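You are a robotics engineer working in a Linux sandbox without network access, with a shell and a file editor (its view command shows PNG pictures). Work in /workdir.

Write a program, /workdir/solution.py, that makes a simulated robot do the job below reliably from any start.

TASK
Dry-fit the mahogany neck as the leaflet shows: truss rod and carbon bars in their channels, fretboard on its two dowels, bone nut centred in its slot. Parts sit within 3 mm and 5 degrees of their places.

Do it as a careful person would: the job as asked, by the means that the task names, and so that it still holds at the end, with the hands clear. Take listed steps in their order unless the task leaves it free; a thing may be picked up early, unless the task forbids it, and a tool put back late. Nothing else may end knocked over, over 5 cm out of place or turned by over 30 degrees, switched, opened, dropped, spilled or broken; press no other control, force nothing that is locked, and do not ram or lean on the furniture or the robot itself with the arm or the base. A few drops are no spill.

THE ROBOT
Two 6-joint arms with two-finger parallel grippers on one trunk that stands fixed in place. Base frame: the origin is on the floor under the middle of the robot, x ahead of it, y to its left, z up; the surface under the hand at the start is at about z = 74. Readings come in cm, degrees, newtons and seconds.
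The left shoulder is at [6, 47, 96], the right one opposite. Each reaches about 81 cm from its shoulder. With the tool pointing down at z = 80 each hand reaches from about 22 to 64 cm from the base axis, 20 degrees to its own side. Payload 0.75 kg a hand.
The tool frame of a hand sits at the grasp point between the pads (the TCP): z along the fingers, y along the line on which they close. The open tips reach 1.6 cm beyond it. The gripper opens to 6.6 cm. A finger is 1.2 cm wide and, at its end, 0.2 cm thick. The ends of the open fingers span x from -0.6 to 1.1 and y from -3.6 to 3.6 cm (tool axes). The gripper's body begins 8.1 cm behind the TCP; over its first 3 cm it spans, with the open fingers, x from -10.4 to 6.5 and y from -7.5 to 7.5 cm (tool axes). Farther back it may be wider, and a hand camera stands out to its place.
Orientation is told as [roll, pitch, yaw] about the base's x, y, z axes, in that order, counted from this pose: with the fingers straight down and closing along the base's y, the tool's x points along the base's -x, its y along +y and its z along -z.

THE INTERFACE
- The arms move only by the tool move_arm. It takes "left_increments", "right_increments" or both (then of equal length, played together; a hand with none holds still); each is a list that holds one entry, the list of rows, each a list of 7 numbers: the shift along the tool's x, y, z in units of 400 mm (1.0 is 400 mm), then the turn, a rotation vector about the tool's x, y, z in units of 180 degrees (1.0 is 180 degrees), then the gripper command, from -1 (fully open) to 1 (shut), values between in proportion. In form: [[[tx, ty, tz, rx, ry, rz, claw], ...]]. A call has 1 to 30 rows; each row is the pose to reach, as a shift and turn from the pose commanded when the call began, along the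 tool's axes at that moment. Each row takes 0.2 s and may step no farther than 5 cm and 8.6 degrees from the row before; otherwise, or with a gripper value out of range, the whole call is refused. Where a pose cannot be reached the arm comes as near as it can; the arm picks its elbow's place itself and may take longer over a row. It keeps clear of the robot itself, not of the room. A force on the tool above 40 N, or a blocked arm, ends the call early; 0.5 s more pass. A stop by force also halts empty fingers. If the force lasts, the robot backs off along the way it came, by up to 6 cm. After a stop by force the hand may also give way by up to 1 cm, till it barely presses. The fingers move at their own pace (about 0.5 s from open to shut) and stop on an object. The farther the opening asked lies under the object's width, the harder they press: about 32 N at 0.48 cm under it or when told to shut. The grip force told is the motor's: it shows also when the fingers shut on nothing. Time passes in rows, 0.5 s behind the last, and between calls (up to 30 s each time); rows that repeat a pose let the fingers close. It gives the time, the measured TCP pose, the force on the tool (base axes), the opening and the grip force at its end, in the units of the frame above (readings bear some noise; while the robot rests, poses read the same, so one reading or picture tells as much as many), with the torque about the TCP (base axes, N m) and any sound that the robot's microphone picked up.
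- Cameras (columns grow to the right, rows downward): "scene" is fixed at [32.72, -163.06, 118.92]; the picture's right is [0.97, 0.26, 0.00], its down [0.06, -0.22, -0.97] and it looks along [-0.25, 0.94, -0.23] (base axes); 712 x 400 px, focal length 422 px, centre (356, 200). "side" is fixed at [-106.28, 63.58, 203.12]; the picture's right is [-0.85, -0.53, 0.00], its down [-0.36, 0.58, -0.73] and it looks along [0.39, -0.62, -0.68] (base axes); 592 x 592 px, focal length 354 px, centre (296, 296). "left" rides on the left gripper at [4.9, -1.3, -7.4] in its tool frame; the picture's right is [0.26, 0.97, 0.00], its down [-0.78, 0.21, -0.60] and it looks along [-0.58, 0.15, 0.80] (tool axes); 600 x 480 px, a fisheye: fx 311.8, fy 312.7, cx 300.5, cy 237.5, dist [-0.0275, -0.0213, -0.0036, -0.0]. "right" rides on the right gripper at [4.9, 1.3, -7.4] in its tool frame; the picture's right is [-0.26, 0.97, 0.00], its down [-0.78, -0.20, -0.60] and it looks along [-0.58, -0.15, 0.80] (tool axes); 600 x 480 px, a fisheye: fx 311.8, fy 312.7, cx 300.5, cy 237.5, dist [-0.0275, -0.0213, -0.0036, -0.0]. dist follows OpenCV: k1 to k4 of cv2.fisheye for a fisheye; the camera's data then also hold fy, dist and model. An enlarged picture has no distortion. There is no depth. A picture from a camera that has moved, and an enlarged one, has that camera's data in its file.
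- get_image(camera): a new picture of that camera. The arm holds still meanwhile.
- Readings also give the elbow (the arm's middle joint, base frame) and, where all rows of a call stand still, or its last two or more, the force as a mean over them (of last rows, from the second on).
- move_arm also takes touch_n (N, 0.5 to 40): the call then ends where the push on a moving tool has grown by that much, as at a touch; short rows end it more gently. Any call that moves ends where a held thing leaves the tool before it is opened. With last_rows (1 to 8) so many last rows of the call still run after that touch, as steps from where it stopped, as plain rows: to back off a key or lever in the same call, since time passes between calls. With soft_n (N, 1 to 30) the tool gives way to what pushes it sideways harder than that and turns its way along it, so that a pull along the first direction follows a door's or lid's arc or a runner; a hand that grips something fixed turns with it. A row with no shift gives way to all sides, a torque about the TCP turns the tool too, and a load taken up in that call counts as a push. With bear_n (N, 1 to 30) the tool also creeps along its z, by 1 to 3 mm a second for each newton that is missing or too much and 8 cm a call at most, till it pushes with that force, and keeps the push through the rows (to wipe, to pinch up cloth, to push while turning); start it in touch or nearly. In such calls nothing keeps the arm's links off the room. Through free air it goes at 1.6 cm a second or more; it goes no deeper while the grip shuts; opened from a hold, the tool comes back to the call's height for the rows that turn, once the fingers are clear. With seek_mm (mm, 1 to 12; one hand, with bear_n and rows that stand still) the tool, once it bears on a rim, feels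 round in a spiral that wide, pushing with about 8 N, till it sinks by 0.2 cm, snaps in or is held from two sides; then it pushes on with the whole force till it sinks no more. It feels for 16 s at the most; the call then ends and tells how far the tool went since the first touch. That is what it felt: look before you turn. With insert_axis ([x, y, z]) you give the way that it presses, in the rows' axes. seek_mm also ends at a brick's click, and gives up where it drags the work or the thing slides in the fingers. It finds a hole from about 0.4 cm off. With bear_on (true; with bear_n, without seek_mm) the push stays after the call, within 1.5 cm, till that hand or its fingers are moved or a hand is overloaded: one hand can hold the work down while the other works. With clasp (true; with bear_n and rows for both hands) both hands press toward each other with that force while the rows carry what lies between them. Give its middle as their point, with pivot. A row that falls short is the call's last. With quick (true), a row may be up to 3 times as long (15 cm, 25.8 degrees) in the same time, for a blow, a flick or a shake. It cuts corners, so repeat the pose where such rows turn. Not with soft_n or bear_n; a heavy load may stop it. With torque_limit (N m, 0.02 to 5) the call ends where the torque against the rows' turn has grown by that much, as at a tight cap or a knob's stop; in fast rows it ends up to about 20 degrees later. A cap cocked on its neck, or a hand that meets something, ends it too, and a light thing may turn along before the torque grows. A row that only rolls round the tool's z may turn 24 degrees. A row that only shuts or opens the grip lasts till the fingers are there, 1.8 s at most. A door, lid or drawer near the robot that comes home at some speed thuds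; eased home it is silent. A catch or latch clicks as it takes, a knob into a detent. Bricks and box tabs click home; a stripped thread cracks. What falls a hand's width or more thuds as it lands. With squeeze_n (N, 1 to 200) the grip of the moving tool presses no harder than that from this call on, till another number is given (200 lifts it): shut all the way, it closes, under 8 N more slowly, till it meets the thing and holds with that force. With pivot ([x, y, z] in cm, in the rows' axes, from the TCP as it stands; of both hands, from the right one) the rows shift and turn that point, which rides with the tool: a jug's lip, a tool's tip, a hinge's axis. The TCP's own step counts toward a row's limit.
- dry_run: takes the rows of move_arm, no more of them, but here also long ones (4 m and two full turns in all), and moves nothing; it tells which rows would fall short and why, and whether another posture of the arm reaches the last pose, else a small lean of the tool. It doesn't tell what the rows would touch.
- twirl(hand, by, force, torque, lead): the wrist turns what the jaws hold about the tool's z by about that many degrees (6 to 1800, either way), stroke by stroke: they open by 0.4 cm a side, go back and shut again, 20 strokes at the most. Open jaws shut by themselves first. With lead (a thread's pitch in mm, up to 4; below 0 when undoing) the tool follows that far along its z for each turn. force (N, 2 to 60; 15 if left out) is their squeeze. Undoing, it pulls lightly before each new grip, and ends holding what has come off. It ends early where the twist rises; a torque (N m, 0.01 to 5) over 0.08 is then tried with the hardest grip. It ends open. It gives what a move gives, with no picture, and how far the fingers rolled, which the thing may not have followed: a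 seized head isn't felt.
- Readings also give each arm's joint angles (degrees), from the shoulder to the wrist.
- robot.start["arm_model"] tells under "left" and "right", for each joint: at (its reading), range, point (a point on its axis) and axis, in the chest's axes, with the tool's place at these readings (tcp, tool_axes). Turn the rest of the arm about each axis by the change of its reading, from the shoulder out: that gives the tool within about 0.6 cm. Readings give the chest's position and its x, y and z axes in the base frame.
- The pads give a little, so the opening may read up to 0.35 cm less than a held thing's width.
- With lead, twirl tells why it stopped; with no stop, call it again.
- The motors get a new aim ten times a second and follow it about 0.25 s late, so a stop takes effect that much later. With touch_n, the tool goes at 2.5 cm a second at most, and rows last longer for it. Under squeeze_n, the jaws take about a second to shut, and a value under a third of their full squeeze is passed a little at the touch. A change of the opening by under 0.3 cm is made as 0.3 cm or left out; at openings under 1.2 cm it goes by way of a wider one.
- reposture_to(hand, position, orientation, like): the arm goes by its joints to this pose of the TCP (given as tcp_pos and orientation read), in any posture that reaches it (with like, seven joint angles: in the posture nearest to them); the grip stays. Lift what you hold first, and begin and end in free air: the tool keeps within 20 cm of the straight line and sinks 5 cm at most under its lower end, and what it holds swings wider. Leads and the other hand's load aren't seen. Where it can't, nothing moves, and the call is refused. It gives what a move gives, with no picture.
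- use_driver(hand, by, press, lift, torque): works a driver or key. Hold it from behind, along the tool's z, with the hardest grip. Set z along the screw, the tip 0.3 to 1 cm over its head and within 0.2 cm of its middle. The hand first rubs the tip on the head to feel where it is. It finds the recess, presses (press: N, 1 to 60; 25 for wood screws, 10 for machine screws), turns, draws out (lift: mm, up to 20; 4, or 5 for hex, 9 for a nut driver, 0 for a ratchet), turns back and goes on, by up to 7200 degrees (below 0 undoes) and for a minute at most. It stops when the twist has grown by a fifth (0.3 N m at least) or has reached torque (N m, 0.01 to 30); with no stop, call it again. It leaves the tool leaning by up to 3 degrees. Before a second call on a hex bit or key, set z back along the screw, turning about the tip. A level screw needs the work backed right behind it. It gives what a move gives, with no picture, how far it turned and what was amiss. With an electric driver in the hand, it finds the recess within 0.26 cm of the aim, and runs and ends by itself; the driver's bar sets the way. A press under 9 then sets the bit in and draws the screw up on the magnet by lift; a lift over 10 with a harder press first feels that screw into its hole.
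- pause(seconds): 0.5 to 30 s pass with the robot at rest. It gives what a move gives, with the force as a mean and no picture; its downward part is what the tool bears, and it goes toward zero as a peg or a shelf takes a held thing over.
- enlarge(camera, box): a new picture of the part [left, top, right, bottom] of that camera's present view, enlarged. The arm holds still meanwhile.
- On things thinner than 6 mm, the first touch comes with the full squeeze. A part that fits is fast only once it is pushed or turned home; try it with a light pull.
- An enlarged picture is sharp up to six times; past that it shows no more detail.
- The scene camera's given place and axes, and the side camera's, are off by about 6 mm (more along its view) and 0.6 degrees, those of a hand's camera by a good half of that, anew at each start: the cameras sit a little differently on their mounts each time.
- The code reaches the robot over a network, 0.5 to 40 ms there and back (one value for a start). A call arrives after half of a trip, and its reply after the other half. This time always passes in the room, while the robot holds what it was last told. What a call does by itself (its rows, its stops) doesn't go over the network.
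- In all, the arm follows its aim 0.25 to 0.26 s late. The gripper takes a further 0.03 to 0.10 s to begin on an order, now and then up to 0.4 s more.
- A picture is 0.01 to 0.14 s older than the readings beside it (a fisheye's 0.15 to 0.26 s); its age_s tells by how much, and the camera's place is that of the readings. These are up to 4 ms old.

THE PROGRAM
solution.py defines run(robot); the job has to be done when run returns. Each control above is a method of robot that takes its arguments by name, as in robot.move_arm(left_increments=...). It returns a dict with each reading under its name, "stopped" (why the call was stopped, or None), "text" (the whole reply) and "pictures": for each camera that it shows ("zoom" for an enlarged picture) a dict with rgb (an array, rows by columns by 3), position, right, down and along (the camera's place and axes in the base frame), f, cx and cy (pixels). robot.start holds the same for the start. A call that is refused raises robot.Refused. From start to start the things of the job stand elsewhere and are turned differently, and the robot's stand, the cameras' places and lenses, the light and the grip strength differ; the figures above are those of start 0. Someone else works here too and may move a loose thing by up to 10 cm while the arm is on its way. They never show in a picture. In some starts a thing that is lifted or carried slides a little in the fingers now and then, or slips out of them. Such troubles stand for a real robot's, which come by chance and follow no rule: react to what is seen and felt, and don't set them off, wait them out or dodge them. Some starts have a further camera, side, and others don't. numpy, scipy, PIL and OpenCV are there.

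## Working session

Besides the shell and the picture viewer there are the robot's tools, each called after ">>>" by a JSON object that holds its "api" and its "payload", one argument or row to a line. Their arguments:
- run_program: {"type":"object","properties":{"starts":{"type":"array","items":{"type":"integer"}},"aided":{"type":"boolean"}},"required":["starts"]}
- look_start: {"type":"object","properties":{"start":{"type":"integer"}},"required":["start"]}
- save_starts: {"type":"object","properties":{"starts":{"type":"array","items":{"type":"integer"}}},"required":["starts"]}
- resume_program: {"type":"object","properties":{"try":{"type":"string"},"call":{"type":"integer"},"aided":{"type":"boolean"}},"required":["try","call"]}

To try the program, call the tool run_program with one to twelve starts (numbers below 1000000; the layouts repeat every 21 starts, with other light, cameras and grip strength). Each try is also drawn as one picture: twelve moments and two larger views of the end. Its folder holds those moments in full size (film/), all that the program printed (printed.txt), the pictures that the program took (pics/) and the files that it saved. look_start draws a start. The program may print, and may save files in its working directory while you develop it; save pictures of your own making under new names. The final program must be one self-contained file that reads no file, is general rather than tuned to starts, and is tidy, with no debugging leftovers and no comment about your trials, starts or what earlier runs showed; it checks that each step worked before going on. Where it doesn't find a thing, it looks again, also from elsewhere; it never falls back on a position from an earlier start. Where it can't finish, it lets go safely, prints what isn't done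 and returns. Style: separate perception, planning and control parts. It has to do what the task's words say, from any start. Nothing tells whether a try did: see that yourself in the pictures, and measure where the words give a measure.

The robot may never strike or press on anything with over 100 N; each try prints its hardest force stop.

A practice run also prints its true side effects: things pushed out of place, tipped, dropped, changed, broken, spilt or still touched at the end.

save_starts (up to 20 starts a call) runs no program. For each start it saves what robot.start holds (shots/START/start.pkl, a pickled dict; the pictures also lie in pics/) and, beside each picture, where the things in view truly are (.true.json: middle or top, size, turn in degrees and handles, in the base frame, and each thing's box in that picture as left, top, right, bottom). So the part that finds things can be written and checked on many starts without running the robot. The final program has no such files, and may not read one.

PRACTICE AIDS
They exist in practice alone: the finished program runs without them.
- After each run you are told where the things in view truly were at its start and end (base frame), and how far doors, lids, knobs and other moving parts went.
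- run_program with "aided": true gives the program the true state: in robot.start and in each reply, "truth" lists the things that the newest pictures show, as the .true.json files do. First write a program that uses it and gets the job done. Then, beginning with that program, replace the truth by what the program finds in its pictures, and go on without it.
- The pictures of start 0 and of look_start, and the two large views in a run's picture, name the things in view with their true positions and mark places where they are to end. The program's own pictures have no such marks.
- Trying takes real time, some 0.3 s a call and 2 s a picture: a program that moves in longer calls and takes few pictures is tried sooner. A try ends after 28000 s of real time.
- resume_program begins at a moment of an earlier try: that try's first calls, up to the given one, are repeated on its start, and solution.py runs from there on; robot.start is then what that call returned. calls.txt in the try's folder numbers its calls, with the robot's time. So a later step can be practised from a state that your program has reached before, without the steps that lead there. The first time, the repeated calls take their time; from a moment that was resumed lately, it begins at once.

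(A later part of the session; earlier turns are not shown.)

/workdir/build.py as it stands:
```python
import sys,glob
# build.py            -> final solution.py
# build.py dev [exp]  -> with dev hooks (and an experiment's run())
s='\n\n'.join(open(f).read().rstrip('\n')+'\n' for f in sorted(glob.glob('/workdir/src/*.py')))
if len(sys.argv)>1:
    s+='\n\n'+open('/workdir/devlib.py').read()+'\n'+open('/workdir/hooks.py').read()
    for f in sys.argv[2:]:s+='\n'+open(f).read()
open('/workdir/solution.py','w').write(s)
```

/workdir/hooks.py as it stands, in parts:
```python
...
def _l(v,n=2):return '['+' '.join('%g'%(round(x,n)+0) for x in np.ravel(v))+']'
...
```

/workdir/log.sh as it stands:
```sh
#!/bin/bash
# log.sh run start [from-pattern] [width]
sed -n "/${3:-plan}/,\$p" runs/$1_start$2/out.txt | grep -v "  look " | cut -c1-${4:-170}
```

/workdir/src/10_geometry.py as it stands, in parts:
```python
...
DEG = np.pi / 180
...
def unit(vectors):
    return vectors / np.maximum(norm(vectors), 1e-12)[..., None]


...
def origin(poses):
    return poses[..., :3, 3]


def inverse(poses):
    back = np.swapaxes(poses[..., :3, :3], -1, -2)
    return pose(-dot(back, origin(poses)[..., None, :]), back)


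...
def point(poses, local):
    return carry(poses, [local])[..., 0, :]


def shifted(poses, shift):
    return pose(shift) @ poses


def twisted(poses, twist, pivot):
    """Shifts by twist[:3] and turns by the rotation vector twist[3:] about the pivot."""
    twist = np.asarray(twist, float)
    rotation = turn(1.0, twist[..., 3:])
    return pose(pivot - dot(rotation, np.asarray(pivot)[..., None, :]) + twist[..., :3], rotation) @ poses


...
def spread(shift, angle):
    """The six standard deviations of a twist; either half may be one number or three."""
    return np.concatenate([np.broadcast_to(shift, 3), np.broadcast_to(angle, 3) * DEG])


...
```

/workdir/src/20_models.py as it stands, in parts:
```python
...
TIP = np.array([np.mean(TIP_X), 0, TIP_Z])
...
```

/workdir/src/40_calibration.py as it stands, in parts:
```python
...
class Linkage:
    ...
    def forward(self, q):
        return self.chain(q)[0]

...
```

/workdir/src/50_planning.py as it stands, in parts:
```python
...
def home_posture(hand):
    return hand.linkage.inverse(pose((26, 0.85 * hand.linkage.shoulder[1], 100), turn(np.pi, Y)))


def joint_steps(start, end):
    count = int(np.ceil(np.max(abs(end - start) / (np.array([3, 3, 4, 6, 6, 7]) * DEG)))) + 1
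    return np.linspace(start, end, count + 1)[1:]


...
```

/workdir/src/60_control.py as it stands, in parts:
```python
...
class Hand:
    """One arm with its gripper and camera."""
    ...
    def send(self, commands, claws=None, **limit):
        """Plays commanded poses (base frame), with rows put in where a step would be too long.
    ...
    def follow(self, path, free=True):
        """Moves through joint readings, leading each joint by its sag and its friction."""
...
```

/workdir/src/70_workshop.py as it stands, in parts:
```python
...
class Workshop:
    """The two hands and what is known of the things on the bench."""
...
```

```bash
cd /workdir; cat > exp/land.py <<'EOF'
def run(robot):
    W=Workshop(robot);rng=np.random.default_rng(0);LOG={}
    for h in W.hands:h.follow(joint_steps(h.q,home_posture(h)))
    h=W.hands[1];L=h.linkage;P=Hand.PLAY
    for qd in ([-47,55,59,-4,37,2],[-30,40,100,-40,52,100]):
        G=L.forward(np.array(qd)*DEG);G=shifted(G,(0,0,88-G[2,3]));h.follow(joint_steps(h.q,L.inverse(G)))
        aside=np.cross(Z,unit(origin(G)-L.shoulder))
        def cart(pairs):return lambda A:shifted(A,np.array([r*Z-o*aside for r,o in pairs]))
        def joint(ks,amp):return lambda A:L.forward(L.inverse(A)+np.outer(ks,amp))
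        amp=(2*P+.4*DEG)*(-1,-1,-1,-1,-1,-1)
        S=dict(base=cart(((1.2,.1),(2.4,.6),(2.4,.6),(1.6,.3),(.8,0),(.4,0),(.2,0),(0,0))),
          fast=cart(((1.2,.1),(2.4,.6),(2.4,.6),(1.2,.3),(0,0))),
          slow=cart(((1.2,.1),(2.4,.6),(2.4,.6),(1.6,.3),(.8,0),(.5,0),(.35,0),(.25,0),(.17,0),(.1,0),(.05,0),(.02,0),(0,0))),
          jside=joint((.6,1.2,1.2,.8,.4,.2,.1,0),amp),
          jslow=joint((.6,1.2,1.2,.8,.5,.35,.25,.17,.1,.05,.02,0),amp),
          dith1=joint(np.r_[[(-1)**k*(1-k/29) for k in range(30)]],amp),
          dith2=joint(np.r_[np.repeat([(-1)**k*(1-k/14)*.8 for k in range(15)],2)],amp))
        for name,f in S.items():
          for jit in ((.08,0),(.08,.15)):
            E=[];C=[]
            for i in range(9):
                A=twisted(G,rng.normal(size=6)*spread(*jit),origin(G));h.send(f(A))
                E.append((h.q-L.inverse(A))/DEG);C.append(point(L.forward(h.q),TIP)-point(A,TIP))
            E,C=np.array(E[1:]),np.array(C[1:]);LOG[tuple(qd),name,jit]=E,C
            print(qd[0],name,jit[1],'mean',_l(E.mean(0)),'sd',_l(E.std(0)),'tip sd',_l(C.std(0)))
    pickle.dump(LOG,open('land.pkl','wb'))
EOF
python3 build.py dev exp/land.py
```

```text
(no output)
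```

>>> {"api": "run_program", "payload": {
  "starts": [10,3]
}}

```text
start 10: the program ran to its end; ended at 991 s after 310 calls; force stops 0; side effects: none; picture: runs/030_start10/film.png
truly, at the start (base frame, cm): blue truss rod middle [37.0, -22.4, 75.8], turned -94.0 degrees; carbon bar middle [28.6, -21.8, 75.7], turned -94.0 degrees; carbon bar middle [32.8, -22.1, 75.7], turned -94.0 degrees; dotted fretboard middle [60.1, -20.1, 75.7], turned -91.0 degrees; black dowel middle [36.0, 16.4, 74.9], turned 151.0 degrees; black dowel middle [41.8, -7.9, 74.9], turned -42.0 degrees; bone top nut middle [28.6, 5.3, 74.6], turned 103.0 degrees; dowel block middle [34.5, 9.0, 75.0], turned -90.0 degrees; rod rest middle [32.8, -22.1, 74.8], turned -94.0 degrees; mahogany neck middle [48.0, -15.4, 76.0], turned -90.0 degrees; brown pickup box lid flap middle [44.5, 31.2, 74.1], turned to 0.0 degrees (shut 90.0, open 0.0); brown pickup box right lid wing middle [33.2, 40.7, 74.1], turned to 0.0 degrees (shut 90.0, open 0.0); fretboard rest middle [60.1, -20.1, 74.7], turned -91.0 degrees; brown pickup box lid middle [44.5, 41.1, 74.1], turned to 0.0 degrees (shut 90.0, open 0.0)
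truly, at the end (base frame, cm): blue truss rod middle [37.0, -22.4, 75.8], turned -94.0 degrees; carbon bar middle [28.6, -21.8, 75.7], turned -94.0 degrees; carbon bar middle [32.8, -22.1, 75.7], turned -94.0 degrees; dotted fretboard middle [60.1, -20.1, 75.7], turned -91.0 degrees; black dowel middle [36.0, 16.4, 74.9], turned 151.0 degrees; black dowel middle [41.8, -7.9, 74.9], turned -42.0 degrees; bone top nut middle [28.6, 5.3, 74.6], turned 103.0 degrees; dowel block middle [34.5, 9.0, 75.0], turned -90.0 degrees; brown pickup box lid flap middle [44.5, 31.2, 74.1], turned to 0.0 degrees (shut 90.0, open 0.0); brown pickup box right lid wing middle [33.2, 40.7, 74.1], turned to 0.0 degrees (shut 90.0, open 0.0); brown pickup box lid middle [44.5, 41.1, 74.1], turned to 0.0 degrees (shut 90.0, open 0.0); gold speed knob middle [32.7, -57.3, 76.5], turned 90.0 degrees; gold speed knob middle [38.5, -57.3, 76.5], turned 90.0 degrees; rod rest middle [32.8, -22.1, 74.8], turned -94.0 degrees; gold speed knob middle [32.7, -62.5, 76.5], turned 90.0 degrees; cream switch tip middle [38.5, -62.5, 77.0], turned 90.0 degrees
truly, parts that move: brown pickup box lid flap turns from 90 (shut) to 0 (open) degrees: 0 at the start, 0 to 0 on the way, 0 at the end; brown pickup box right lid wing turns from 90 (shut) to 0 (open) degrees: 0 at the start, 0 to 0 on the way, 0 at the end; brown pickup box lid turns from 90 (shut) to 0 (open) degrees: 0 at the start, 0 to 0 on the way, 0 at the end; brown pickup box right back ear turns from 90 (shut) to 0 (open) degrees: 0 at the start, 0 to 0 on the way, 0 at the end; brown pickup box back wall turns from 90 (shut) to 0 (open) degrees: -0 at the start, -0 to -0 on the way, -0 at the end; brown pickup box left lid wing turns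 from 90 (shut) to 0 (open) degrees: 0 at the start, 0 to 0 on the way, 0 at the end

start 3: the program ran to its end; ended at 994 s after 310 calls; force stops 0; side effects: none; picture: runs/030_start3/film.png
truly, at the start (base frame, cm): blue truss rod middle [37.6, -26.8, 75.8], turned -83.0 degrees; carbon bar middle [29.3, -27.8, 75.7], turned -83.0 degrees; carbon bar middle [33.5, -27.3, 75.7], turned -83.0 degrees; dotted fretboard middle [60.4, -31.2, 75.7], turned -87.0 degrees; black dowel middle [53.9, -1.7, 74.9], turned -90.0 degrees; black dowel middle [41.4, 2.2, 74.9], turned 89.0 degrees; bone top nut middle [29.3, 12.9, 74.6], turned 49.0 degrees; dowel block middle [34.5, 4.0, 75.0], turned -90.0 degrees; rod rest middle [33.5, -27.3, 74.8], turned -83.0 degrees; mahogany neck middle [48.0, -20.4, 76.0], turned -90.0 degrees; brown pickup box lid flap middle [44.5, 26.2, 74.1], turned to 0.0 degrees (shut 90.0, open 0.0); fretboard rest middle [60.4, -31.2, 74.7], turned -87.0 degrees; gold speed knob middle [38.5, -62.3, 76.5], turned 90.0 degrees; gold speed knob middle [32.7, -62.3, 76.5], turned 90.0 degrees; thumbwheel post middle [44.3, -62.5, 76.5], turned 90.0 degrees; brown pickup box right lid wing middle [33.3, 35.7, 74.1], turned to 0.0 degrees (shut 90.0, open 0.0)
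truly, at the end (base frame, cm): blue truss rod middle [37.6, -26.8, 75.8], turned -83.0 degrees; carbon bar middle [29.3, -27.8, 75.7], turned -83.0 degrees; carbon bar middle [33.5, -27.3, 75.7], turned -83.0 degrees; dotted fretboard middle [60.4, -31.2, 75.7], turned -87.0 degrees; black dowel middle [53.9, -1.7, 74.9], turned -90.0 degrees; black dowel middle [41.4, 2.2, 74.9], turned 89.0 degrees; bone top nut middle [29.3, 12.9, 74.6], turned 49.0 degrees; brown pickup box lid flap middle [44.5, 26.2, 74.1], turned to 0.0 degrees (shut 90.0, open 0.0); dowel block middle [34.5, 4.0, 75.0], turned -90.0 degrees; brown pickup box right lid wing middle [33.3, 35.7, 74.1], turned to 0.0 degrees (shut 90.0, open 0.0); brown pickup box lid middle [44.5, 36.0, 74.1], turned to 0.0 degrees (shut 90.0, open 0.0); brown pickup box left lid wing middle [55.7, 35.7, 74.1], turned to 0.0 degrees (shut 90.0, open 0.0); rod rest middle [33.5, -27.3, 74.8], turned -83.0 degrees; brown pickup box right back ear middle [32.2, 46.4, 74.1], turned to 0.0 degrees (shut 90.0, open 0.0); brown pickup box back wall middle [44.5, 46.3, 74.1], turned to -0.0 degrees (shut 90.0, open 0.0); gold speed knob middle [32.7, -62.3, 76.5], turned 90.0 degrees
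truly, parts that move: brown pickup box lid flap turns from 90 (shut) to 0 (open) degrees: 0 at the start, 0 to 0 on the way, 0 at the end; brown pickup box right lid wing turns from 90 (shut) to 0 (open) degrees: 0 at the start, 0 to 0 on the way, 0 at the end; brown pickup box right back ear turns from 90 (shut) to 0 (open) degrees: 0 at the start, 0 to 0 on the way, 0 at the end; brown pickup box right side turns from 90 (shut) to 0 (open) degrees: 0 at the start, 0 to 0 on the way, 0 at the end; brown pickup box lid turns from 90 (shut) to 0 (open) degrees: 0 at the start, 0 to 0 on the way, 0 at the end; brown pickup box back wall turns from 90 (shut) to 0 (open) degrees: -0 at the start, -0 to -0 on the way, -0 at the end; brown pickup box left lid wing turns from 90 (shut) to 0 (open) degrees: 0 at the start, 0 to 0 on the way, 0 at the end
```

```bash
cd /workdir; cat runs/030_start10/out.txt; echo; cut -d' ' -f1-3,18- runs/030_start3/out.txt | awk '{print}' | sed 's/.*\(^[-0-9]* [a-z0-9]* [0-9.]*\).*tip/\1 tip/' | paste - - | cut -c1-150
```

```text
-47 base 0 mean [-0.28 0.04 -0.85 -0.12 0.64 -0.17] sd [0.09 0.16 0.22 0.04 0.17 0.07] tip sd [0.07 0.09 0.22]
-47 base 0.15 mean [-0.23 -0.06 -0.64 -0.05 0.51 -0.18] sd [0.1 0.12 0.41 0.12 0.26 0.1] tip sd [0.06 0.13 0.24]
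-47 fast 0 mean [-0.29 -0.05 -0.84 -0.05 0.73 -0.25] sd [0.12 0.12 0.34 0.06 0.24 0.11] tip sd [0.09 0.12 0.23]
-47 fast 0.15 mean [-0.25 -0.07 -0.62 -0.06 0.52 -0.13] sd [0.07 0.15 0.36 0.17 0.23 0.25] tip sd [0.06 0.11 0.19]
-47 slow 0 mean [-0.27 -0.02 -0.63 -0.12 0.47 -0.09] sd [0.07 0.14 0.23 0.17 0.13 0.15] tip sd [0.08 0.04 0.2]
-47 slow 0.15 mean [-0.21 0.06 -0.62 -0.19 0.54 -0.02] sd [0.07 0.19 0.24 0.16 0.23 0.14] tip sd [0.06 0.09 0.28]
-47 jside 0 mean [-0.32 -0.31 -0.21 -0.32 0.25 0.11] sd [0.08 0.22 0.42 0.18 0.17 0.14] tip sd [0.1 0.08 0.05]
-47 jside 0.15 mean [-0.28 -0.26 -0.39 -0.31 0.17 0.12] sd [0.08 0.15 0.33 0.23 0.24 0.18] tip sd [0.06 0.06 0.1]
-47 jslow 0 mean [-0.3 -0.3 -0.37 -0.35 0.33 0.12] sd [0.06 0.2 0.28 0.12 0.29 0.1] tip sd [0.04 0.05 0.1]
-47 jslow 0.15 mean [-0.37 -0.21 -0.45 -0.1 0.35 -0.02] sd [0.06 0.08 0.24 0.19 0.2 0.14] tip sd [0.1 0.08 0.15]
-47 dith1 0 mean [0.07 0.64 -0.44 -0.25 0.53 0.26] sd [0.02 0.24 0.43 0.16 0.16 0.08] tip sd [0.14 0.1 0.45]
-47 dith1 0.15 mean [0.03 0.69 -0.53 -0.21 0.58 0.12] sd [0.07 0.19 0.38 0.16 0.32 0.2] tip sd [0.11 0.05 0.12]
-47 dith2 0 mean [0.01 0.57 -0.32 -0.16 0.57 0.12] sd [0.08 0.32 0.37 0.1 0.41 0.09] tip sd [0.05 0.13 0.44]
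-47 dith2 0.15 mean [0.06 0.5 -0.33 -0.2 0.36 0.13] sd [0.15 0.23 0.28 0.15 0.3 0.23] tip sd [0.18 0.08 0.32]
-30 base 0 mean [-0.1 -0.52 -0.4 -0.34 0.37 0.17] sd [0.05 0.11 0.13 0.02 0.08 0.06] tip sd [0.05 0.04 0.06]
-30 base 0.15 mean [-0.21 -0.5 -0.5 -0.11 0.45 0.05] sd [0.07 0.11 0.18 0.18 0.21 0.12] tip sd [0.03 0.04 0.04]
-30 fast 0 mean [-0.25 -0.53 -0.44 -0.1 0.31 0.03] sd [0.1 0.19 0.22 0.03 0.08 0.13] tip sd [0.08 0.09 0.07]
-30 fast 0.15 mean [-0.41 -0.71 -0.48 -0.01 0.43 -0.25] sd [0.06 0.13 0.21 0.12 0.11 0.1] tip sd [0.07 0.05 0.05]
-30 slow 0 mean [-0.17 -0.52 -0.43 -0.13 0.44 -0.03] sd [0.06 0.07 0.1 0.02 0.07 0.1] tip sd [0.04 0.04 0.07]
-30 slow 0.15 mean [-0.25 -0.59 -0.28 -0.08 0.31 0.05] sd [0.08 0.11 0.16 0.11 0.17 0.2] tip sd [0.06 0.04 0.05]
-30 jside 0 mean [-0.24 -0.63 -0.19 -0.63 0.09 0.29] sd [0.09 0.12 0.22 0.06 0.09 0.12] tip sd [0.08 0.07 0.07]
-30 jside 0.15 mean [-0.26 -0.66 -0.23 -0.6 0.15 0.33] sd [0.04 0.1 0.13 0.05 0.13 0.13] tip sd [0.04 0.04 0.08]
-30 jslow 0 mean [-0.3 -0.69 -0.1 -0.47 0.08 0.25] sd [0.06 0.16 0.18 0.08 0.27 0.07] tip sd [0.12 0.08 0.11]
-30 jslow 0.15 mean [-0.35 -0.56 -0.22 -0.43 0.13 0.28] sd [0.06 0.2 0.14 0.07 0.21 0.09] tip sd [0.06 0.05 0.1]
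-30 dith1 0 mean [0 0.08 0.09 -0.36 0.21 0.34] sd [0.11 0.14 0.18 0.11 0.19 0.13] tip sd [0.11 0.08 0.08]
-30 dith1 0.15 mean [-0.01 0.09 -0.02 -0.37 0.21 0.4] sd [0.13 0.16 0.18 0.08 0.13 0.08] tip sd [0.13 0.06 0.14]
-30 dith2 0 mean [0.05 0.15 0.02 -0.36 0.19 0.28] sd [0.09 0.15 0.24 0.1 0.3 0.08] tip sd [0.06 0.08 0.14]
-30 dith2 0.15 mean [0.05 0.24 -0.03 -0.38 0.25 0.36] sd [0.1 0.13 0.15 0.05 0.11 0.08] tip sd [0.12 0.06 0.1]

-47 base 0 tip sd [0.03 0.06 0.12]	-47 base 0.15 tip sd [0.06 0.03 0.2]
-47 fast 0 tip sd [0.06 0.06 0.21]	-47 fast 0.15 tip sd [0.06 0.07 0.24]
-47 slow 0 tip sd [0.04 0.06 0.2]	-47 slow 0.15 tip sd [0.05 0.05 0.27]
-47 jside 0 tip sd [0.05 0.03 0.09]	-47 jside 0.15 tip sd [0.03 0.04 0.12]
-47 jslow 0 tip sd [0.05 0.08 0.13]	-47 jslow 0.15 tip sd [0.04 0.05 0.08]
-47 dith1 0 tip sd [0.06 0.06 0.16]	-47 dith1 0.15 tip sd [0.05 0.03 0.1]
-47 dith2 0 tip sd [0.06 0.06 0.09]	-47 dith2 0.15 tip sd [0.09 0.09 0.15]
-30 base 0 tip sd [0.03 0.02 0.03]	-30 base 0.15 tip sd [0.04 0.03 0.03]
-30 fast 0 tip sd [0.03 0.03 0.03]	-30 fast 0.15 tip sd [0.05 0.03 0.05]
-30 slow 0 tip sd [0.02 0.03 0.05]	-30 slow 0.15 tip sd [0.01 0.02 0.04]
-30 jside 0 tip sd [0.03 0.02 0.06]	-30 jside 0.15 tip sd [0.05 0.03 0.04]
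-30 jslow 0 tip sd [0.07 0.07 0.08]	-30 jslow 0.15 tip sd [0.03 0.04 0.03]
-30 dith1 0 tip sd [0.05 0.02 0.04]	-30 dith1 0.15 tip sd [0.07 0.03 0.04]
-30 dith2 0 tip sd [0.05 0.06 0.1]	-30 dith2 0.15 tip sd [0.05 0.04 0.06]
```

```bash
cd /workdir; cat > exp/land.py <<'EOF'
def run(robot):
    W=Workshop(robot);rng=np.random.default_rng(0);LOG={}
    for h in W.hands:h.follow(joint_steps(h.q,home_posture(h)))
    h=W.hands[1];L=h.linkage;P=Hand.PLAY
    st=int(os.getcwd().split('start')[-1])
    for qd in (([-47,55,59,-4,37,2],[-35,45,80,10,50,40]) if st==10 else ([-47,55,59,-4,37,2],[-40,62,40,-10,40,0])):
        G=L.forward(np.array(qd)*DEG);G=shifted(G,(0,0,83-G[2,3]));h.follow(joint_steps(h.q,L.inverse(G)))
        out=unit((origin(G)-L.shoulder)*(1,1,0));aside=np.cross(Z,out)
        def cart(pairs):return lambda A:shifted(A,np.array([r*Z-o*aside+d*out for r,o,d in pairs]))
        def joint(ks,amp):return lambda A:L.forward(L.inverse(A)+np.outer(ks,amp))
        amp=(2*P+.4*DEG)*(-1,-1,-1,-1,-1,-1)
        rise=(1.2,2.4,2.4,1.6,.8,.4,.2,0);off=np.array((.1,.6,.6,.3,0,0,0,0));dia=np.array((.1,.6,.6,.4,.2,.1,.05,0))
        S=dict(base=cart(list(zip(rise,off,0*off))),
          out=cart(list(zip(rise,off,off))),inn=cart(list(zip(rise,off,-off))),
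          outd=cart(list(zip(rise,dia,dia))),innd=cart(list(zip(rise,dia,-dia))),
          jside=joint((.6,1.2,1.2,.8,.4,.2,.1,0),amp),
          jside2=joint((.6,1.2,1.2,.8,.4,.2,.1,0),amp*(1,1,1,1,-1,1)))
        for name,f in S.items():
            E=[];C=[];D=[]
            for i in range(13):
                A=twisted(G,rng.normal(size=6)*spread(.06,.08),origin(G));h.send(f(A))
                E.append((h.q-L.inverse(A))/DEG);p=point(L.forward(h.q),TIP);C.append(p-point(A,TIP))
                if i%2:h.send(shifted(A,np.outer((.1,.2,.3,.4),-Z)));D.append(point(L.forward(h.q),TIP)-p)
            B=np.array([out,aside,Z]).T
            E,C,D=np.array(E[1:]),np.array(C[1:])@B,np.array(D)@B;LOG[tuple(qd),name]=E,C,D
            print(qd[0],name,'tip sd',_l(C.std(0)),'peck',_l(D.mean(0)),_l(D.std(0)))
    pickle.dump(LOG,open('land.pkl','wb'))
EOF
python3 build.py dev exp/land.py
```

```text
(no output)
```

>>> {"api": "run_program", "payload": {
  "starts": [10,3]
}}

```text
start 10: the program ran to its end; ended at 509 s after 270 calls; force stops 0; side effects: none; picture: runs/031_start10/film.png
truly, at the start (base frame, cm): blue truss rod middle [37.0, -22.4, 75.8], turned -94.0 degrees; carbon bar middle [28.6, -21.8, 75.7], turned -94.0 degrees; carbon bar middle [32.8, -22.1, 75.7], turned -94.0 degrees; dotted fretboard middle [60.1, -20.1, 75.7], turned -91.0 degrees; black dowel middle [36.0, 16.4, 74.9], turned 151.0 degrees; black dowel middle [41.8, -7.9, 74.9], turned -42.0 degrees; bone top nut middle [28.6, 5.3, 74.6], turned 103.0 degrees; dowel block middle [34.5, 9.0, 75.0], turned -90.0 degrees; rod rest middle [32.8, -22.1, 74.8], turned -94.0 degrees; mahogany neck middle [48.0, -15.4, 76.0], turned -90.0 degrees; brown pickup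 box lid flap middle [44.5, 31.2, 74.1], turned to 0.0 degrees (shut 90.0, open 0.0); brown pickup box right lid wing middle [33.2, 40.7, 74.1], turned to 0.0 degrees (shut 90.0, open 0.0); fretboard rest middle [60.1, -20.1, 74.7], turned -91.0 degrees; brown pickup box lid middle [44.5, 41.1, 74.1], turned to 0.0 degrees (shut 90.0, open 0.0)
truly, at the end (base frame, cm): blue truss rod middle [37.0, -22.4, 75.8], turned -94.0 degrees; carbon bar middle [28.6, -21.8, 75.7], turned -94.0 degrees; carbon bar middle [32.8, -22.1, 75.7], turned -94.0 degrees; dotted fretboard middle [60.1, -20.1, 75.7], turned -91.0 degrees; black dowel middle [36.0, 16.4, 74.9], turned 151.0 degrees; black dowel middle [41.8, -7.9, 74.9], turned -42.0 degrees; bone top nut middle [28.6, 5.3, 74.6], turned 103.0 degrees; brown pickup box lid flap middle [44.5, 31.2, 74.1], turned to 0.0 degrees (shut 90.0, open 0.0); dowel block middle [34.5, 9.0, 75.0], turned -90.0 degrees; brown pickup box lid middle [44.5, 41.1, 74.1], turned to 0.0 degrees (shut 90.0, open 0.0); brown pickup box right lid wing middle [33.2, 40.7, 74.1], turned to 0.0 degrees (shut 90.0, open 0.0); gold speed knob middle [32.7, -57.3, 76.5], turned 90.0 degrees; rod rest middle [32.8, -22.1, 74.8], turned -94.0 degrees; gold speed knob middle [32.7, -62.5, 76.5], turned 90.0 degrees; cream switch tip middle [38.5, -62.5, 77.0], turned 90.0 degrees; thumbwheel post middle [44.3, -57.5, 76.5], turned 90.0 degrees
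truly, parts that move: brown pickup box lid flap turns from 90 (shut) to 0 (open) degrees: 0 at the start, 0 to 0 on the way, 0 at the end; brown pickup box right lid wing turns from 90 (shut) to 0 (open) degrees: 0 at the start, 0 to 0 on the way, 0 at the end; brown pickup box lid turns from 90 (shut) to 0 (open) degrees: 0 at the start, 0 to 0 on the way, 0 at the end; brown pickup box right back ear turns from 90 (shut) to 0 (open) degrees: 0 at the start, 0 to 0 on the way, 0 at the end; brown pickup box back wall turns from 90 (shut) to 0 (open) degrees: -0 at the start, -0 to -0 on the way, -0 at the end; brown pickup box left lid wing turns from 90 (shut) to 0 (open) degrees: 0 at the start, 0 to 0 on the way, 0 at the end

start 3: the program ran to its end; ended at 513 s after 270 calls; force stops 0; side effects: none; picture: runs/031_start3/film.png
truly, at the start (base frame, cm): blue truss rod middle [37.6, -26.8, 75.8], turned -83.0 degrees; carbon bar middle [29.3, -27.8, 75.7], turned -83.0 degrees; carbon bar middle [33.5, -27.3, 75.7], turned -83.0 degrees; dotted fretboard middle [60.4, -31.2, 75.7], turned -87.0 degrees; black dowel middle [53.9, -1.7, 74.9], turned -90.0 degrees; black dowel middle [41.4, 2.2, 74.9], turned 89.0 degrees; bone top nut middle [29.3, 12.9, 74.6], turned 49.0 degrees; dowel block middle [34.5, 4.0, 75.0], turned -90.0 degrees; rod rest middle [33.5, -27.3, 74.8], turned -83.0 degrees; mahogany neck middle [48.0, -20.4, 76.0], turned -90.0 degrees; brown pickup box lid flap middle [44.5, 26.2, 74.1], turned to 0.0 degrees (shut 90.0, open 0.0); fretboard rest middle [60.4, -31.2, 74.7], turned -87.0 degrees; gold speed knob middle [38.5, -62.3, 76.5], turned 90.0 degrees; gold speed knob middle [32.7, -62.3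, 76.5], turned 90.0 degrees; thumbwheel post middle [44.3, -62.5, 76.5], turned 90.0 degrees; brown pickup box right lid wing middle [33.3, 35.7, 74.1], turned to 0.0 degrees (shut 90.0, open 0.0)
truly, at the end (base frame, cm): blue truss rod middle [37.6, -26.8, 75.8], turned -83.0 degrees; carbon bar middle [29.3, -27.8, 75.7], turned -83.0 degrees; carbon bar middle [33.5, -27.3, 75.7], turned -83.0 degrees; dotted fretboard middle [60.4, -31.2, 75.7], turned -87.0 degrees; black dowel middle [53.9, -1.7, 74.9], turned -90.0 degrees; black dowel middle [41.4, 2.2, 74.9], turned 89.0 degrees; bone top nut middle [29.3, 12.9, 74.6], turned 49.0 degrees; mahogany neck middle [48.0, -20.4, 76.0], turned -90.0 degrees; dowel block middle [34.5, 4.0, 75.0], turned -90.0 degrees; rod rest middle [33.5, -27.3, 74.8], turned -83.0 degrees; neck leaflet middle [80.9, -21.9, 87.3], turned -94.0 degrees; fretboard rest middle [60.4, -31.2, 74.7], turned -87.0 degrees; brown pickup box lid flap middle [44.5, 26.2, 74.1], turned to 0.0 degrees (shut 90.0, open 0.0); gold speed knob middle [32.7, -62.3, 76.5], turned 90.0 degrees; gold speed knob middle [38.5, -62.3, 76.5], turned 90.0 degrees; gold speed knob middle [32.7, -67.5, 76.5], turned 90.0 degrees
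truly, parts that move: brown pickup box lid flap turns from 90 (shut) to 0 (open) degrees: 0 at the start, 0 to 0 on the way, 0 at the end; brown pickup box right lid wing turns from 90 (shut) to 0 (open) degrees: 0 at the start, 0 to 0 on the way, 0 at the end; brown pickup box right back ear turns from 90 (shut) to 0 (open) degrees: 0 at the start, 0 to 0 on the way, 0 at the end; brown pickup box right side turns from 90 (shut) to 0 (open) degrees: 0 at the start, 0 to 0 on the way, 0 at the end; brown pickup box lid turns from 90 (shut) to 0 (open) degrees: 0 at the start, 0 to 0 on the way, 0 at the end; brown pickup box back wall turns from 90 (shut) to 0 (open) degrees: -0 at the start, -0 to -0 on the way, -0 at the end
```

```bash
cd /workdir; paste runs/031_start10/out.txt runs/031_start3/out.txt | column -t -s$'\t'
```

```text
bash: column: command not found
```

```bash
cd /workdir; paste runs/031_start10/out.txt runs/031_start3/out.txt
```

```text
-47 base tip sd [0.07 0.11 0.13] peck [0.04 0.02 -0.34] [0.04 0.01 0.05]	-47 base tip sd [0.02 0.05 0.05] peck [-0.01 0.03 -0.37] [0.07 0.01 0.1]
-47 out tip sd [0.08 0.09 0.25] peck [0.04 0.01 -0.16] [0.06 0.02 0.18]	-47 out tip sd [0.06 0.06 0.21] peck [0.03 0.01 -0.16] [0.03 0.02 0.11]
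-47 inn tip sd [0.12 0.07 0.15] peck [0.09 0.01 -0.27] [0.05 0.01 0.15]	-47 inn tip sd [0.06 0.04 0.07] peck [0.08 0.01 -0.32] [0.05 0.02 0.08]
-47 outd tip sd [0.11 0.08 0.29] peck [0 0.04 -0.2] [0.06 0.06 0.1]	-47 outd tip sd [0.06 0.05 0.28] peck [0.02 0.02 -0.16] [0.08 0.02 0.18]
-47 innd tip sd [0.05 0.05 0.07] peck [0.13 0.03 -0.27] [0.05 0.01 0.13]	-47 innd tip sd [0.04 0.04 0.05] peck [0.08 0.01 -0.35] [0.02 0.02 0.05]
-47 jside tip sd [0.06 0.06 0.07] peck [-0.08 0.06 -0.42] [0.08 0.05 0.14]	-47 jside tip sd [0.09 0.03 0.14] peck [-0.06 0.05 -0.44] [0.08 0.03 0.13]
-47 jside2 tip sd [0.11 0.08 0.14] peck [-0.06 0.09 -0.45] [0.04 0.06 0.11]	-47 jside2 tip sd [0.07 0.03 0.1] peck [-0.05 0.04 -0.47] [0.09 0.03 0.12]
-35 base tip sd [0.03 0.04 0.06] peck [-0.01 0.01 -0.51] [0.02 0.02 0.06]	-40 base tip sd [0.03 0.07 0.09] peck [0.02 0.01 -0.25] [0.03 0.02 0.09]
-35 out tip sd [0.08 0.06 0.13] peck [0.06 0.01 -0.15] [0.06 0.02 0.14]	-40 out tip sd [0.05 0.07 0.19] peck [0.07 0.03 -0.04] [0.03 0.02 0.06]
-35 inn tip sd [0.14 0.06 0.12] peck [0.13 -0.01 -0.23] [0.07 0.01 0.03]	-40 inn tip sd [0.05 0.07 0.1] peck [0.1 0.01 -0.2] [0.05 0.02 0.16]
-35 outd tip sd [0.07 0.06 0.15] peck [0.04 0.03 -0.22] [0.05 0.03 0.15]	-40 outd tip sd [0.08 0.05 0.25] peck [0.05 0.02 -0.05] [0.03 0.02 0.1]
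-35 innd tip sd [0.06 0.08 0.07] peck [0.19 -0.01 -0.24] [0.07 0.02 0.14]	-40 innd tip sd [0.03 0.06 0.05] peck [0.09 0.02 -0.23] [0.06 0.01 0.08]
-35 jside tip sd [0.08 0.05 0.09] peck [-0.11 0.04 -0.47] [0.07 0.04 0.08]	-40 jside tip sd [0.07 0.04 0.15] peck [-0.01 0.03 -0.4] [0.05 0.01 0.14]
-35 jside2 tip sd [0.1 0.11 0.09] peck [-0.05 0.02 -0.49] [0.06 0.03 0.11]	-40 jside2 tip sd [0.06 0.05 0.11] peck [-0.07 0.04 -0.49] [0.08 0.02 0.19]
```

```bash
cd /workdir; ./log.sh 027 3 "plan fretb" 200 | grep -v "^.*cand\|first" | head -90
```

```text
[240 c756 926s] plan fretboard right cost 0.4 tip [0 0 -0.2] z [0 0 -1] y [1 0 0] q [15 59 49 3 74 104] [22 35 93 3 53 114] to (0.00 -8.54 3.40) y-0.0
[244 c772 941s] measure fretboard sup 0.94/2602 x 0.92/1507 (12.41 -10.77 1.70) y3.3 p-0.1 r0.2 d [0.02 -0.06 0.1][-0.2 -0.8 0] w 6.55 T[12.4 -10.8 1.7] y3 t0
      land 16/-10 5/8      land 7/-5 8/5
[245 c777 945s] gripped 4.99 24N
[249 c792 963s] measure fretboard sup 0.92/2380 x 0.91/1494 (-0.53 -8.62 5.57) y0.4 p-1.2 r0.7 d [-0.01 -0.07 0.05][0.3 0.3 0] w 4.99 T[-0.5 -8.6 5.6] y0 t1
      land 8/-67 56/-40 21/-34 9/28
[253 c807 981s] measure fretboard sup 0.91/1657 x 0.87/1022 (-0.09 -8.37 4.59) y-0.0 p-1.0 r-1.0 d [-0.01 0 0][-0.1 -0.1 0] w 4.99 T[-0.1 -8.4 4.6] y0 t2
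      land 16/15 12/-24 12/10 17/13 16/-9 23/-19 5/13 5/-7
[254 c814 993s] hover [0.02 -0.04 0.12] [0.05 -0.04 0.22] [0.04 -0.04 0.1]
[258 c828 1016s] measure fretboard sup 0.92/2366 x 0.90/1477 (-0.18 -8.39 3.67) y-0.1 p-0.6 r-0.7 d [0 -0.04 -0.02][1 0.1 -0.1] w 4.99 T[-0.2 -8.4 3.7] y0 t1
[259 c828 1016s] OFFSETS [-0.13 0.15 0.05] [-0.22 0.15 0.52] [-0.18 0.15 0.24]
[263 c842 1038s] measure fretboard sup 0.93/2392 x 0.91/1502 (-0.05 -8.36 3.49) y0.0 p-0.1 r-1.0 d [0 -0.02 0.02][0.5 -0.1 0] w 4.99 T[0 -8.4 3.5] y0 t1
[264 c842 1038s] OFFSETS [-0.06 0.18 0.07] [-0.04 0.18 0.16] [-0.05 0.18 0.05]
[268 c857 1051s] measure fretboard sup 0.88/2568 x 0.84/1559 (-0.05 -8.32 3.44) y-0.0 p-0.0 r0.3 d [-0.05 0.22 0.04][0 0.3 0] w 6.08 T[-0.1 -8.4 3.4] y0 t0
[269 c857 1051s] OFFSETS [-0.04 0.22 0.03] [-0.06 0.22 0.03] [-0.05 0.22 0.05]
      land 15/-82 46/10 10/-0 5/-3
[271 c865 1065s] pressed [0.1 -0.01 0.01]
[275 c880 1080s] measure fretboard sup 0.94/2400 x 0.92/1622 (-0.02 -8.41 3.44) y0.0 p0.0 r0.4 d [-0.02 0.13 0.04][0 0.4 0] w 1.99 T[0 -8.4 3.4] y0 t0
[276 c880 1080s] OFFSETS [-0.03 0.13 0.04] [-0.02 0.13 0.02] [-0.03 0.13 0.06]
[277 c880 1080s] plan nut right cost 1.5 tip [0 -0.44 0.45] z [0 -0.5 -0.87] y [1 0 0] q [72 56 60 -19 39 38] [51 49 70 -30 47 74] to (0.00 15.28 3.40) y90.0
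[281 c896 1099s] measure nut sup 0.84/485 x 0.68/121 (-18.66 33.31 0.69) y139.0 p0.1 r0.2 d [0.13 -0.11 0.02][0.9 1.4 -0.2] w 3.31 T[-18.7 33.3 0.6] y139 t0
      land 62/-11 45/19 31/38 24/31 11/14 1/6      land 7/-4
[282 c904 1105s] gripped 0.39 23N
[286 c916 1129s] measure nut sup 0.68/216 x 0.65/92 (0.11 15.10 4.99) y89.7 p0.4 r0.2 d [-0.02 -0.03 0][-0.4 0.4 -0.1] w 0.39 T[0.1 15.1 4.9] y90 t1
      land 6/-27 17/-49 7/-6
[290 c929 1159s] measure nut sup 0.90/225 x 0.86/91 (-0.09 15.30 4.12) y90.4 p-0.0 r0.4 d [0.03 0.01 -0.03][-0.7 0 -0.1] w 0.39 T[-0.2 15.3 4.1] y91 t1
      land 9/-27 13/-15 10/4 11/15 5/-4 13/16 12/11 7/-14 9/-4
[291 c937 1180s] hover [0.09 0.02 0.18] [0.09 0 0.19] [0.09 0.02 0.19]
[295 c949 1210s] measure nut sup 0.82/187 x 0.82/96 (0.29 15.31 3.38) y89.8 p0.8 r1.1 d [0.01 -0.01 -0.04][-0.5 0.8 -0.3] w 0.39 T[0.2 15.3 3.4] y90 t0
[296 c949 1210s] OFFSETS [0.28 0.01 -0.04] [0.28 0.03 0.01] [0.3 0.05 -0.02]
[300 c962 1245s] measure nut sup 0.84/199 x 0.83/96 (0.41 15.29 3.39) y89.5 p1.1 r1.1 d [-0.02 0 0][-0.1 0.6 -0.3] w 0.39 T[0.3 15.3 3.4] y90 t0
[301 c962 1245s] OFFSETS [0.39 -0.01 -0.05] [0.4 0.02 0.03] [0.42 0.03 -0.01]
[305 c975 1285s] measure nut sup 0.85/189 x 0.79/96 (0.55 15.30 3.41) y89.6 p1.1 r1.3 d [-0.03 -0.01 0.03][-0.2 0.2 0.2] w 0.39 T[0.5 15.3 3.4] y90 t0
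[306 c975 1285s] OFFSETS [0.54 -0.01 -0.03] [0.54 0.03 0.05] [0.56 0.04 0.01]
      land 13/-34 33/-183 3/12
[310 c990 1311s] measure nut sup 0.79/192 x 0.71/92 (-0.16 15.27 4.04) y90.6 p-1.7 r-0.1 d [0.03 0.01 0.01][-0.8 -1.1 0.3] w 0.39 T[-0.2 15.3 4] y91 t3
      land 18/-25 24/-10 10/14 8/-11 6/-8
[311 c994 1320s] hover [0.05 0.16 0.23] [0.06 0.12 0.11] [0.02 0.14 0.17]
[315 c1006 1350s] measure nut sup 0.90/310 x 0.83/113 (0.31 15.73 3.73) y91.2 p0.6 r-1.1 d [-0.03 0.01 -0.12][0.4 3.1 0.3] w 0.39 T[0.3 15.7 3.7] y91 t2
[316 c1006 1350s] OFFSETS [0.3 0.51 0.3] [0.3 0.42 0.35] [0.32 0.44 0.33]
      land 7/-38 29/-172 13/-9 7/9
[320 c1023 1374s] measure nut sup 0.81/289 x 0.74/112 (-0.13 15.21 3.97) y90.4 p-1.3 r-1.7 d [0.02 0.01 -0.1][0.9 -0.7 0.1] w 0.39 T[-0.2 15.2 3.9] y90 t3
      land 23/-17 27/11 7/8 4/6
[321 c1026 1379s] hover [0.04 0.15 0.18] [0.04 0.13 0.09] [0.01 0.11 0.13]
[325 c1038 1407s] measure nut sup 0.90/319 x 0.85/113 (0.22 15.59 3.71) y90.4 p0.4 r-2.1 d [-0.02 -0.02 0.01][-0.1 2.2 0] w 0.39 T[0.2 15.6 3.7] y91 t3
[326 c1038 1407s] OFFSETS [0.22 0.36 0.3] [0.22 0.33 0.33] [0.23 0.3 0.31]
      land 9/-28 46/-195 28/-41 11/-6
[330 c1055 1430s] measure nut sup 0.82/293 x 0.71/113 (-0.03 15.41 4.17) y90.5 p-1.6 r-1.9 d [0 0 -0.01][0.7 -0.7 0.2] w 0.39 T[-0.1 15.4 4.2] y91 t3
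      land 17/-38 10/-47 10/17 23/19 12/34 14/15 10/6 5/15 8/-21 9/-16 14/-21 17/-19 10/-16 13/-10 17/12
[331 c1069 1453s] hover [0.07 -0.12 0.13] [0.07 -0.13 0.03] [0.05 -0.17 0.08]
[335 c1081 1481s] measure nut sup 0.86/199 x 0.87/91 (0.20 15.28 3.41) y89.9 p0.6 r-2.2 d [0 0.01 -0.01][-0.1 2.4 -0.5] w 0.39 T[0.1 15.3 3.4] y90 t2
[336 c1081 1481s] OFFSETS [0.2 0.03 -0.01] [0.2 0.04 0.04] [0.21 -0.01 0.01]
[340 c1094 1515s] measure nut sup 0.86/216 x 0.86/98 (0.27 15.31 3.41) y89.6 p0.6 r-0.5 d [-0.02 -0.02 0.03][-1.8 0.2 -0.1] w 0.39 T[0.2 15.3 3.4] y90 t0
[341 c1094 1515s] OFFSETS [0.26 0.02 -0.01] [0.26 0.05 0.03] [0.27 0.03 0.01]
[345 c1107 1547s] measure nut sup 0.85/200 x 0.82/96 (0.35 15.30 3.41) y89.6 p0.7 r0.2 d [-0.01 -0.02 0.01][-0.7 0.3 -0.1] w 0.39 T[0.3 15.3 3.4] y90 t0
[346 c1107 1547s] OFFSETS [0.34 0.01 -0.01] [0.34 0.04 0.04] [0.36 0.03 0.01]
      land 4/-50 42/-169 9/9
[350 c1123 1570s] measure nut sup 0.81/301 x 0.76/113 (-0.12 15.28 3.98) y91.2 p-1.8 r-2.9 d [0.03 0.04 -0.11][1.7 -1 0.8] w 0.39 T[-0.2 15.3 4] y91 t5
      land 18/-20 30/6 11/12 17/14 8/10 5/6
[351 c1128 1579s] hover [0.02 0.2 0.2] [0.02 0.15 0.09] [-0.01 0.12 0.14]
[355 c1140 1605s] measure nut sup 0.93/334 x 0.88/114 (0.22 15.75 3.73) y90.6 p0.2 r-3.8 d [-0.02 0.01 0.01][0.5 2.4 -0.2] w 0.39 T[0.2 15.8 3.7] y90 t4
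[356 c1140 1605s] OFFSETS [0.21 0.53 0.32] [0.21 0.49 0.34] [0.22 0.43 0.33]
      land 10/-34 37/-130 28/-33 18/-17 10/-4
[360 c1158 1628s] measure nut sup 0.82/304 x 0.69/114 (-0.10 15.34 4.18) y90.5 p-1.4 r-1.5 d [0 0 0][0.7 -0.6 0.1] w 0.39 T[-0.1 15.4 4.2] y91 t3
      land 11/-39 25/-9 15/26 4/6
[361 c1161 1633s] hover [-0.02 0.18 0.18] [-0.01 0.14 0.09] [-0.04 0.13 0.13]
[365 c1173 1659s] measure nut sup 0.91/331 x 0.82/115 (0.21 15.64 3.73) y90.1 p0.2 r-1.6 d [-0.01 -0.01 0][-0.2 2.1 -0.3] w 0.39 T[0.2 15.7 3.7] y90 t2
[366 c1173 1659s] OFFSETS [0.2 0.39 0.33] [0.2 0.38 0.34] [0.21 0.35 0.33]
      land 9/-34 32/-181 17/27 22/32 17/23 9/24
[370 c1192 1686s] measure nut sup 0.82/309 x 0.70/115 (-0.00 15.42 4.16) y90.2 p-2.1 r-1.5 d [0.01 0.02 -0.01][1.1 -1.5 0] w 0.39 T[0 15.4 4.1] y90 t3
      land 17/-39 14/-42 7/-10 8/11 11/17 13/10 10/16 12/17 11/21 13/-10 7/-11
[371 c1202 1704s] hover [0.06 -0.04 0.26] [0.06 -0.04 0.12] [0.02 -0.07 0.19]
[375 c1214 1734s] measure nut sup 0.87/203 x 0.83/93 (0.17 15.30 3.40) y89.8 p0.5 r-1.2 d [-0.02 -0.03 0][-0.3 2.7 -0.2] w 0.39 T[0.1 15.3 3.4] y90 t1
[376 c1214 1734s] OFFSETS [0.16 0.03 -0.02] [0.16 0.04 0.02] [0.18 0.01 0]
[380 c1227 1770s] measure nut sup 0.89/220 x 0.86/99 (0.37 15.31 3.41) y90.0 p0.5 r0.1 d [-0.01 0 0.01][-1.5 0.3 0.4] w 0.39 T[0.3 15.3 3.4] y90 t1
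[381 c1227 1770s] OFFSETS [0.37 0.03 -0.01] [0.37 0.03 0.03] [0.38 0.03 0.01]
[385 c1240 1806s] measure nut sup 0.89/210 x 0.82/98 (0.49 15.33 3.41) y90.0 p0.6 r1.0 d [-0.02 -0.01 0.02][-1 0.3 0] w 0.39 T[0.5 15.3 3.4] y90 t3
[386 c1240 1806s] OFFSETS [0.48 0.04 -0.01] [0.48 0.05 0.04] [0.49 0.06 0.01]
Setback: the nut does not go in.
[390 c1259 1839s] measure nut sup 0.74/309 x 0.85/113 (-18.68 33.50 2.55) y139.5 p-1.1 r0.9 d [0.02 0.01 0.04][0.4 -0.9 0.1] w 0.39 T[-18.8 33.4 2.5] y140 t2
      land 21/-20 62/-8 5/2
[412 c1371 1958s] inspect nut sup 0.81/298 x 0.39/72 (-18.67 33.46 0.75) y139.1 p-0.3 r1.9 d  w 6.59 T[-18.6 33.4 0.6] y139 t0
[413 c1371 1958s] found nut (-18.67 33.46 0.75) y139.1 p-0.3 r1.9
[414 c1371 1958s] plan nut right cost 1.5 tip [0 -0.44 0.45] z [0 -0.5 -0.87] y [1 0 0] q [71 56 60 -19 39 38] [51 49 70 -30 47 73] to (0.00 15.28 3.40) y90.0
[418 c1386 1974s] measure nut sup 0.83/485 x 0.59/120 (-18.60 33.42 0.64) y138.8 p0.1 r0.5 d [0.07 -0.04 -0.11][0.5 1.4 -0.4] w 3.31 T[-18.6 33.4 0.6] y139 t0
      land 16/16 30/31 32/27 18/7 10/6      land 8/12 6/-7 21/-27 3/-2
[419 c1396 1984s] gripped 0.39 24N
[423 c1408 2008s] measure nut sup 0.68/213 x 0.59/91 (-0.11 15.17 5.12) y89.5 p0.8 r0.3 d [-0.1 -0.01 0.1][-0.5 0.5 -0.3] w 0.39 T[-0.1 15.2 5] y90 t1
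      land 3/-44 6/-8
[427 c1420 2028s] measure nut sup 0.88/217 x 0.87/90 (-0.09 15.20 4.03) y90.2 p0.3 r1.3 d [0.01 0 -0.03][-1 0 0.1] w 0.39 T[-0.1 15.2 4] y90 t0
```

```bash
cd /workdir; for s in 3 10 13; do echo "== $s"; grep -E "measure (truss|carbon).* w [1-6]|OFFSETS|Setb|pressed" runs/027_start$s/out.txt | grep -B0 -A1 -E "measure (truss|carbon).*\((-?[01]\.[0-9]+) " | cut -c1-190; done; cat refit.py dev.py | head -80
```

```text
== 3
[ 74 c231 256s] measure truss rod sup 0.86/43 x 0.33/6 (0.07 -10.35 2.67) y-0.4 p-0.2 r-0.6 d [0.07 0.15 0.02][-0.2 -0.6 -0.4] w 1.64 T[0 -10.4 2.6] y0 t0
[ 75 c231 256s] OFFSETS [0.24 0.14 -0.06] [-0.07 0.15 0.09]
--
[ 81 c253 277s] measure truss rod sup 0.94/175 x 0.47/19 (0.01 -10.26 2.69) y-0.0 p0.1 r-0.5 d [0.01 0.24 0.04][0.1 -0.5 0] w 1.99 T[0 -10.4 2.6] y0 t0
[ 82 c253 277s] OFFSETS [0.01 0.24 0.06] [0.01 0.24 0.02]
--
[ 88 c274 296s] measure truss rod sup 0.95/82 x 1.00/13 (0.03 -10.37 2.69) y0.0 p-0.1 r0.0 d [0.03 0.13 0.04][-0.1 0 0] w 1.99 T[0 -10.4 2.6] y0 t0
[ 89 c274 296s] OFFSETS [0.02 0.13 -0.01] [0.04 0.13 0.08]
--
[138 c430 491s] measure carbon bar sup 0.83/228 x 0.00/8 (-1.14 -8.58 3.08) y-0.1 p-1.2 r-1.9 d [0.01 -0.02 0.28][-1.2 -1.9 -0.1] w 1.48 T[-1.2 -8.5 2.7] y0 t0
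[139 c430 491s] OFFSETS [0.05 -0.03 -0.09] [0 -0.02 0.65]
--
[145 c452 514s] measure carbon bar sup 0.94/253 x 0.95/22 (-1.11 -8.46 2.78) y-0.0 p-0.1 r-1.8 d [0.04 0.11 -0.02][-0.1 -1.8 0] w 1.99 T[-1.2 -8.5 2.7] y0 t0
[146 c452 514s] OFFSETS [0.05 0.11 -0.04] [0.05 0.11 0.01]
--
[179 c568 677s] measure carbon bar sup 0.96/205 x 0.50/4 (1.16 -8.59 3.15) y-0.2 p-1.5 r-1.5 d [0.01 -0.02 0.35][-1.5 -1.5 -0.2] w 1.48 T[1.1 -8.6 2.7] y0 t0
[180 c568 677s] OFFSETS [0.07 -0.04 -0.13] [-0.04 -0.03 0.83]
--
[186 c592 705s] measure carbon bar sup 0.97/265 x 1.00/10 (1.14 -8.32 2.86) y0.0 p-0.1 r-1.4 d [-0.01 0.24 0.06][-0.1 -1.4 0] w 1.99 T[1.2 -8.6 2.7] y0 t0
[187 c592 705s] OFFSETS [-0.01 0.24 0.03] [0 0.24 0.08]
--
[193 c614 730s] measure carbon bar sup 0.95/228 x 1.00/19 (1.16 -8.59 2.84) y0.0 p0.2 r0.0 d [0.01 -0.02 0.04][0.2 0 0] w 1.99 T[1.2 -8.6 2.7] y0 t0
[194 c614 730s] OFFSETS [0 -0.02 0.1] [0.01 -0.02 -0.02]
== 10
[ 74 c244 278s] measure truss rod sup 0.00/0 x 0.00/0 (0.00 -10.50 2.65) y-0.0 p0.0 r-0.0 d [0 0 0][0 0 0] w 1.63 T[-0.1 -10.4 2.6] y0 t0
Setback: the truss rod is not where it should be.
[119 c386 434s] measure truss rod sup 0.00/0 x 0.00/0 (0.00 -10.50 2.65) y-0.0 p0.0 r-0.0 d [0 0 0][0 0 0] w 6.60 T[-0.1 -10.4 2.6] y0 t0
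Setback: the truss rod is not where it should be.
== 13
[ 74 c242 273s] measure truss rod sup 0.93/174 x 0.25/12 (-0.02 -10.55 2.68) y-0.0 p-0.0 r-0.5 d [-0.02 -0.05 0.03][0 -0.5 0] w 1.64 T[0 -10.4 2.6] y0 t0
[ 75 c242 273s] OFFSETS [0 -0.05 0.02] [-0.03 -0.05 0.04]
--
[104 c342 381s] measure carbon bar sup 0.90/274 x 1.00/18 (-1.16 -8.52 2.84) y0.0 p-0.1 r0.0 d [-0.01 0.05 0.04][-0.1 0 0] w 1.49 T[-1.2 -8.5 2.7] y0 t0
[105 c342 381s] OFFSETS [-0.02 0.05 0.01] [-0.01 0.05 0.07]
--
[134 c447 513s] measure carbon bar sup 0.97/269 x 1.00/18 (1.17 -8.52 2.82) y-0.0 p-0.1 r0.2 d [0.02 0.04 0.02][-0.1 0.2 0] w 1.49 T[1.1 -8.5 2.7] y0 t0
[135 c447 513s] OFFSETS [0.03 0.04 -0.02] [0 0.04 0.05]
# refit.py run n... : fit from the guess, draw
exec(open('/workdir/dev.py').read())
A=sys.argv[2:];kw=dict(a.split('=') for a in A if '=' in a);ims=[]
for n in [int(a) for a in A if a.isdigit()]:
    V,p,k,S=load_dbg(sys.argv[1],n)
    f=fit_shape(V,k.shape,S['guess'],spread((.1,.3,.3),(3,1.5,1)),narrowing(.5))
    print(n,'sup %.2f/%d x %.2f/%d'%(f.support,f.count,f.cross_support,f.cross_count),tw(twist_between(S['guess'],f.place,origin(f.place))),carry(f.place,k.marks).ravel())
    for i,v in enumerate(V):
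        if 'only' in kw and str(i) not in kw['only'].split(','):continue
        if 'zoom' in A and v.picture.get('model')=='fisheye':continue
        ims.append(label(draw(v,k.shape,f.place),f'{n}.{i}'))
sheet(ims,int(kw.get('cols',4)),int(kw.get('size',400)))
# offline helpers: exec(open('dev.py').read())
import glob,pickle,time,sys,json,os
for _f in sorted(glob.glob('/workdir/src/*.py')):exec(compile(open(_f).read(),_f,'exec'))
exec(open('/workdir/devlib.py').read())
def _pp(p):return '(%.2f %.2f %.2f) y%.1f p%.1f r%.1f'%(*origin(p),np.arctan2(-p[0,1],p[1,1])/DEG,np.arcsin(p[2,1].clip(-1,1))/DEG,np.arcsin(-p[2,0].clip(-1,1))/DEG) if p is not None else 'None'
```

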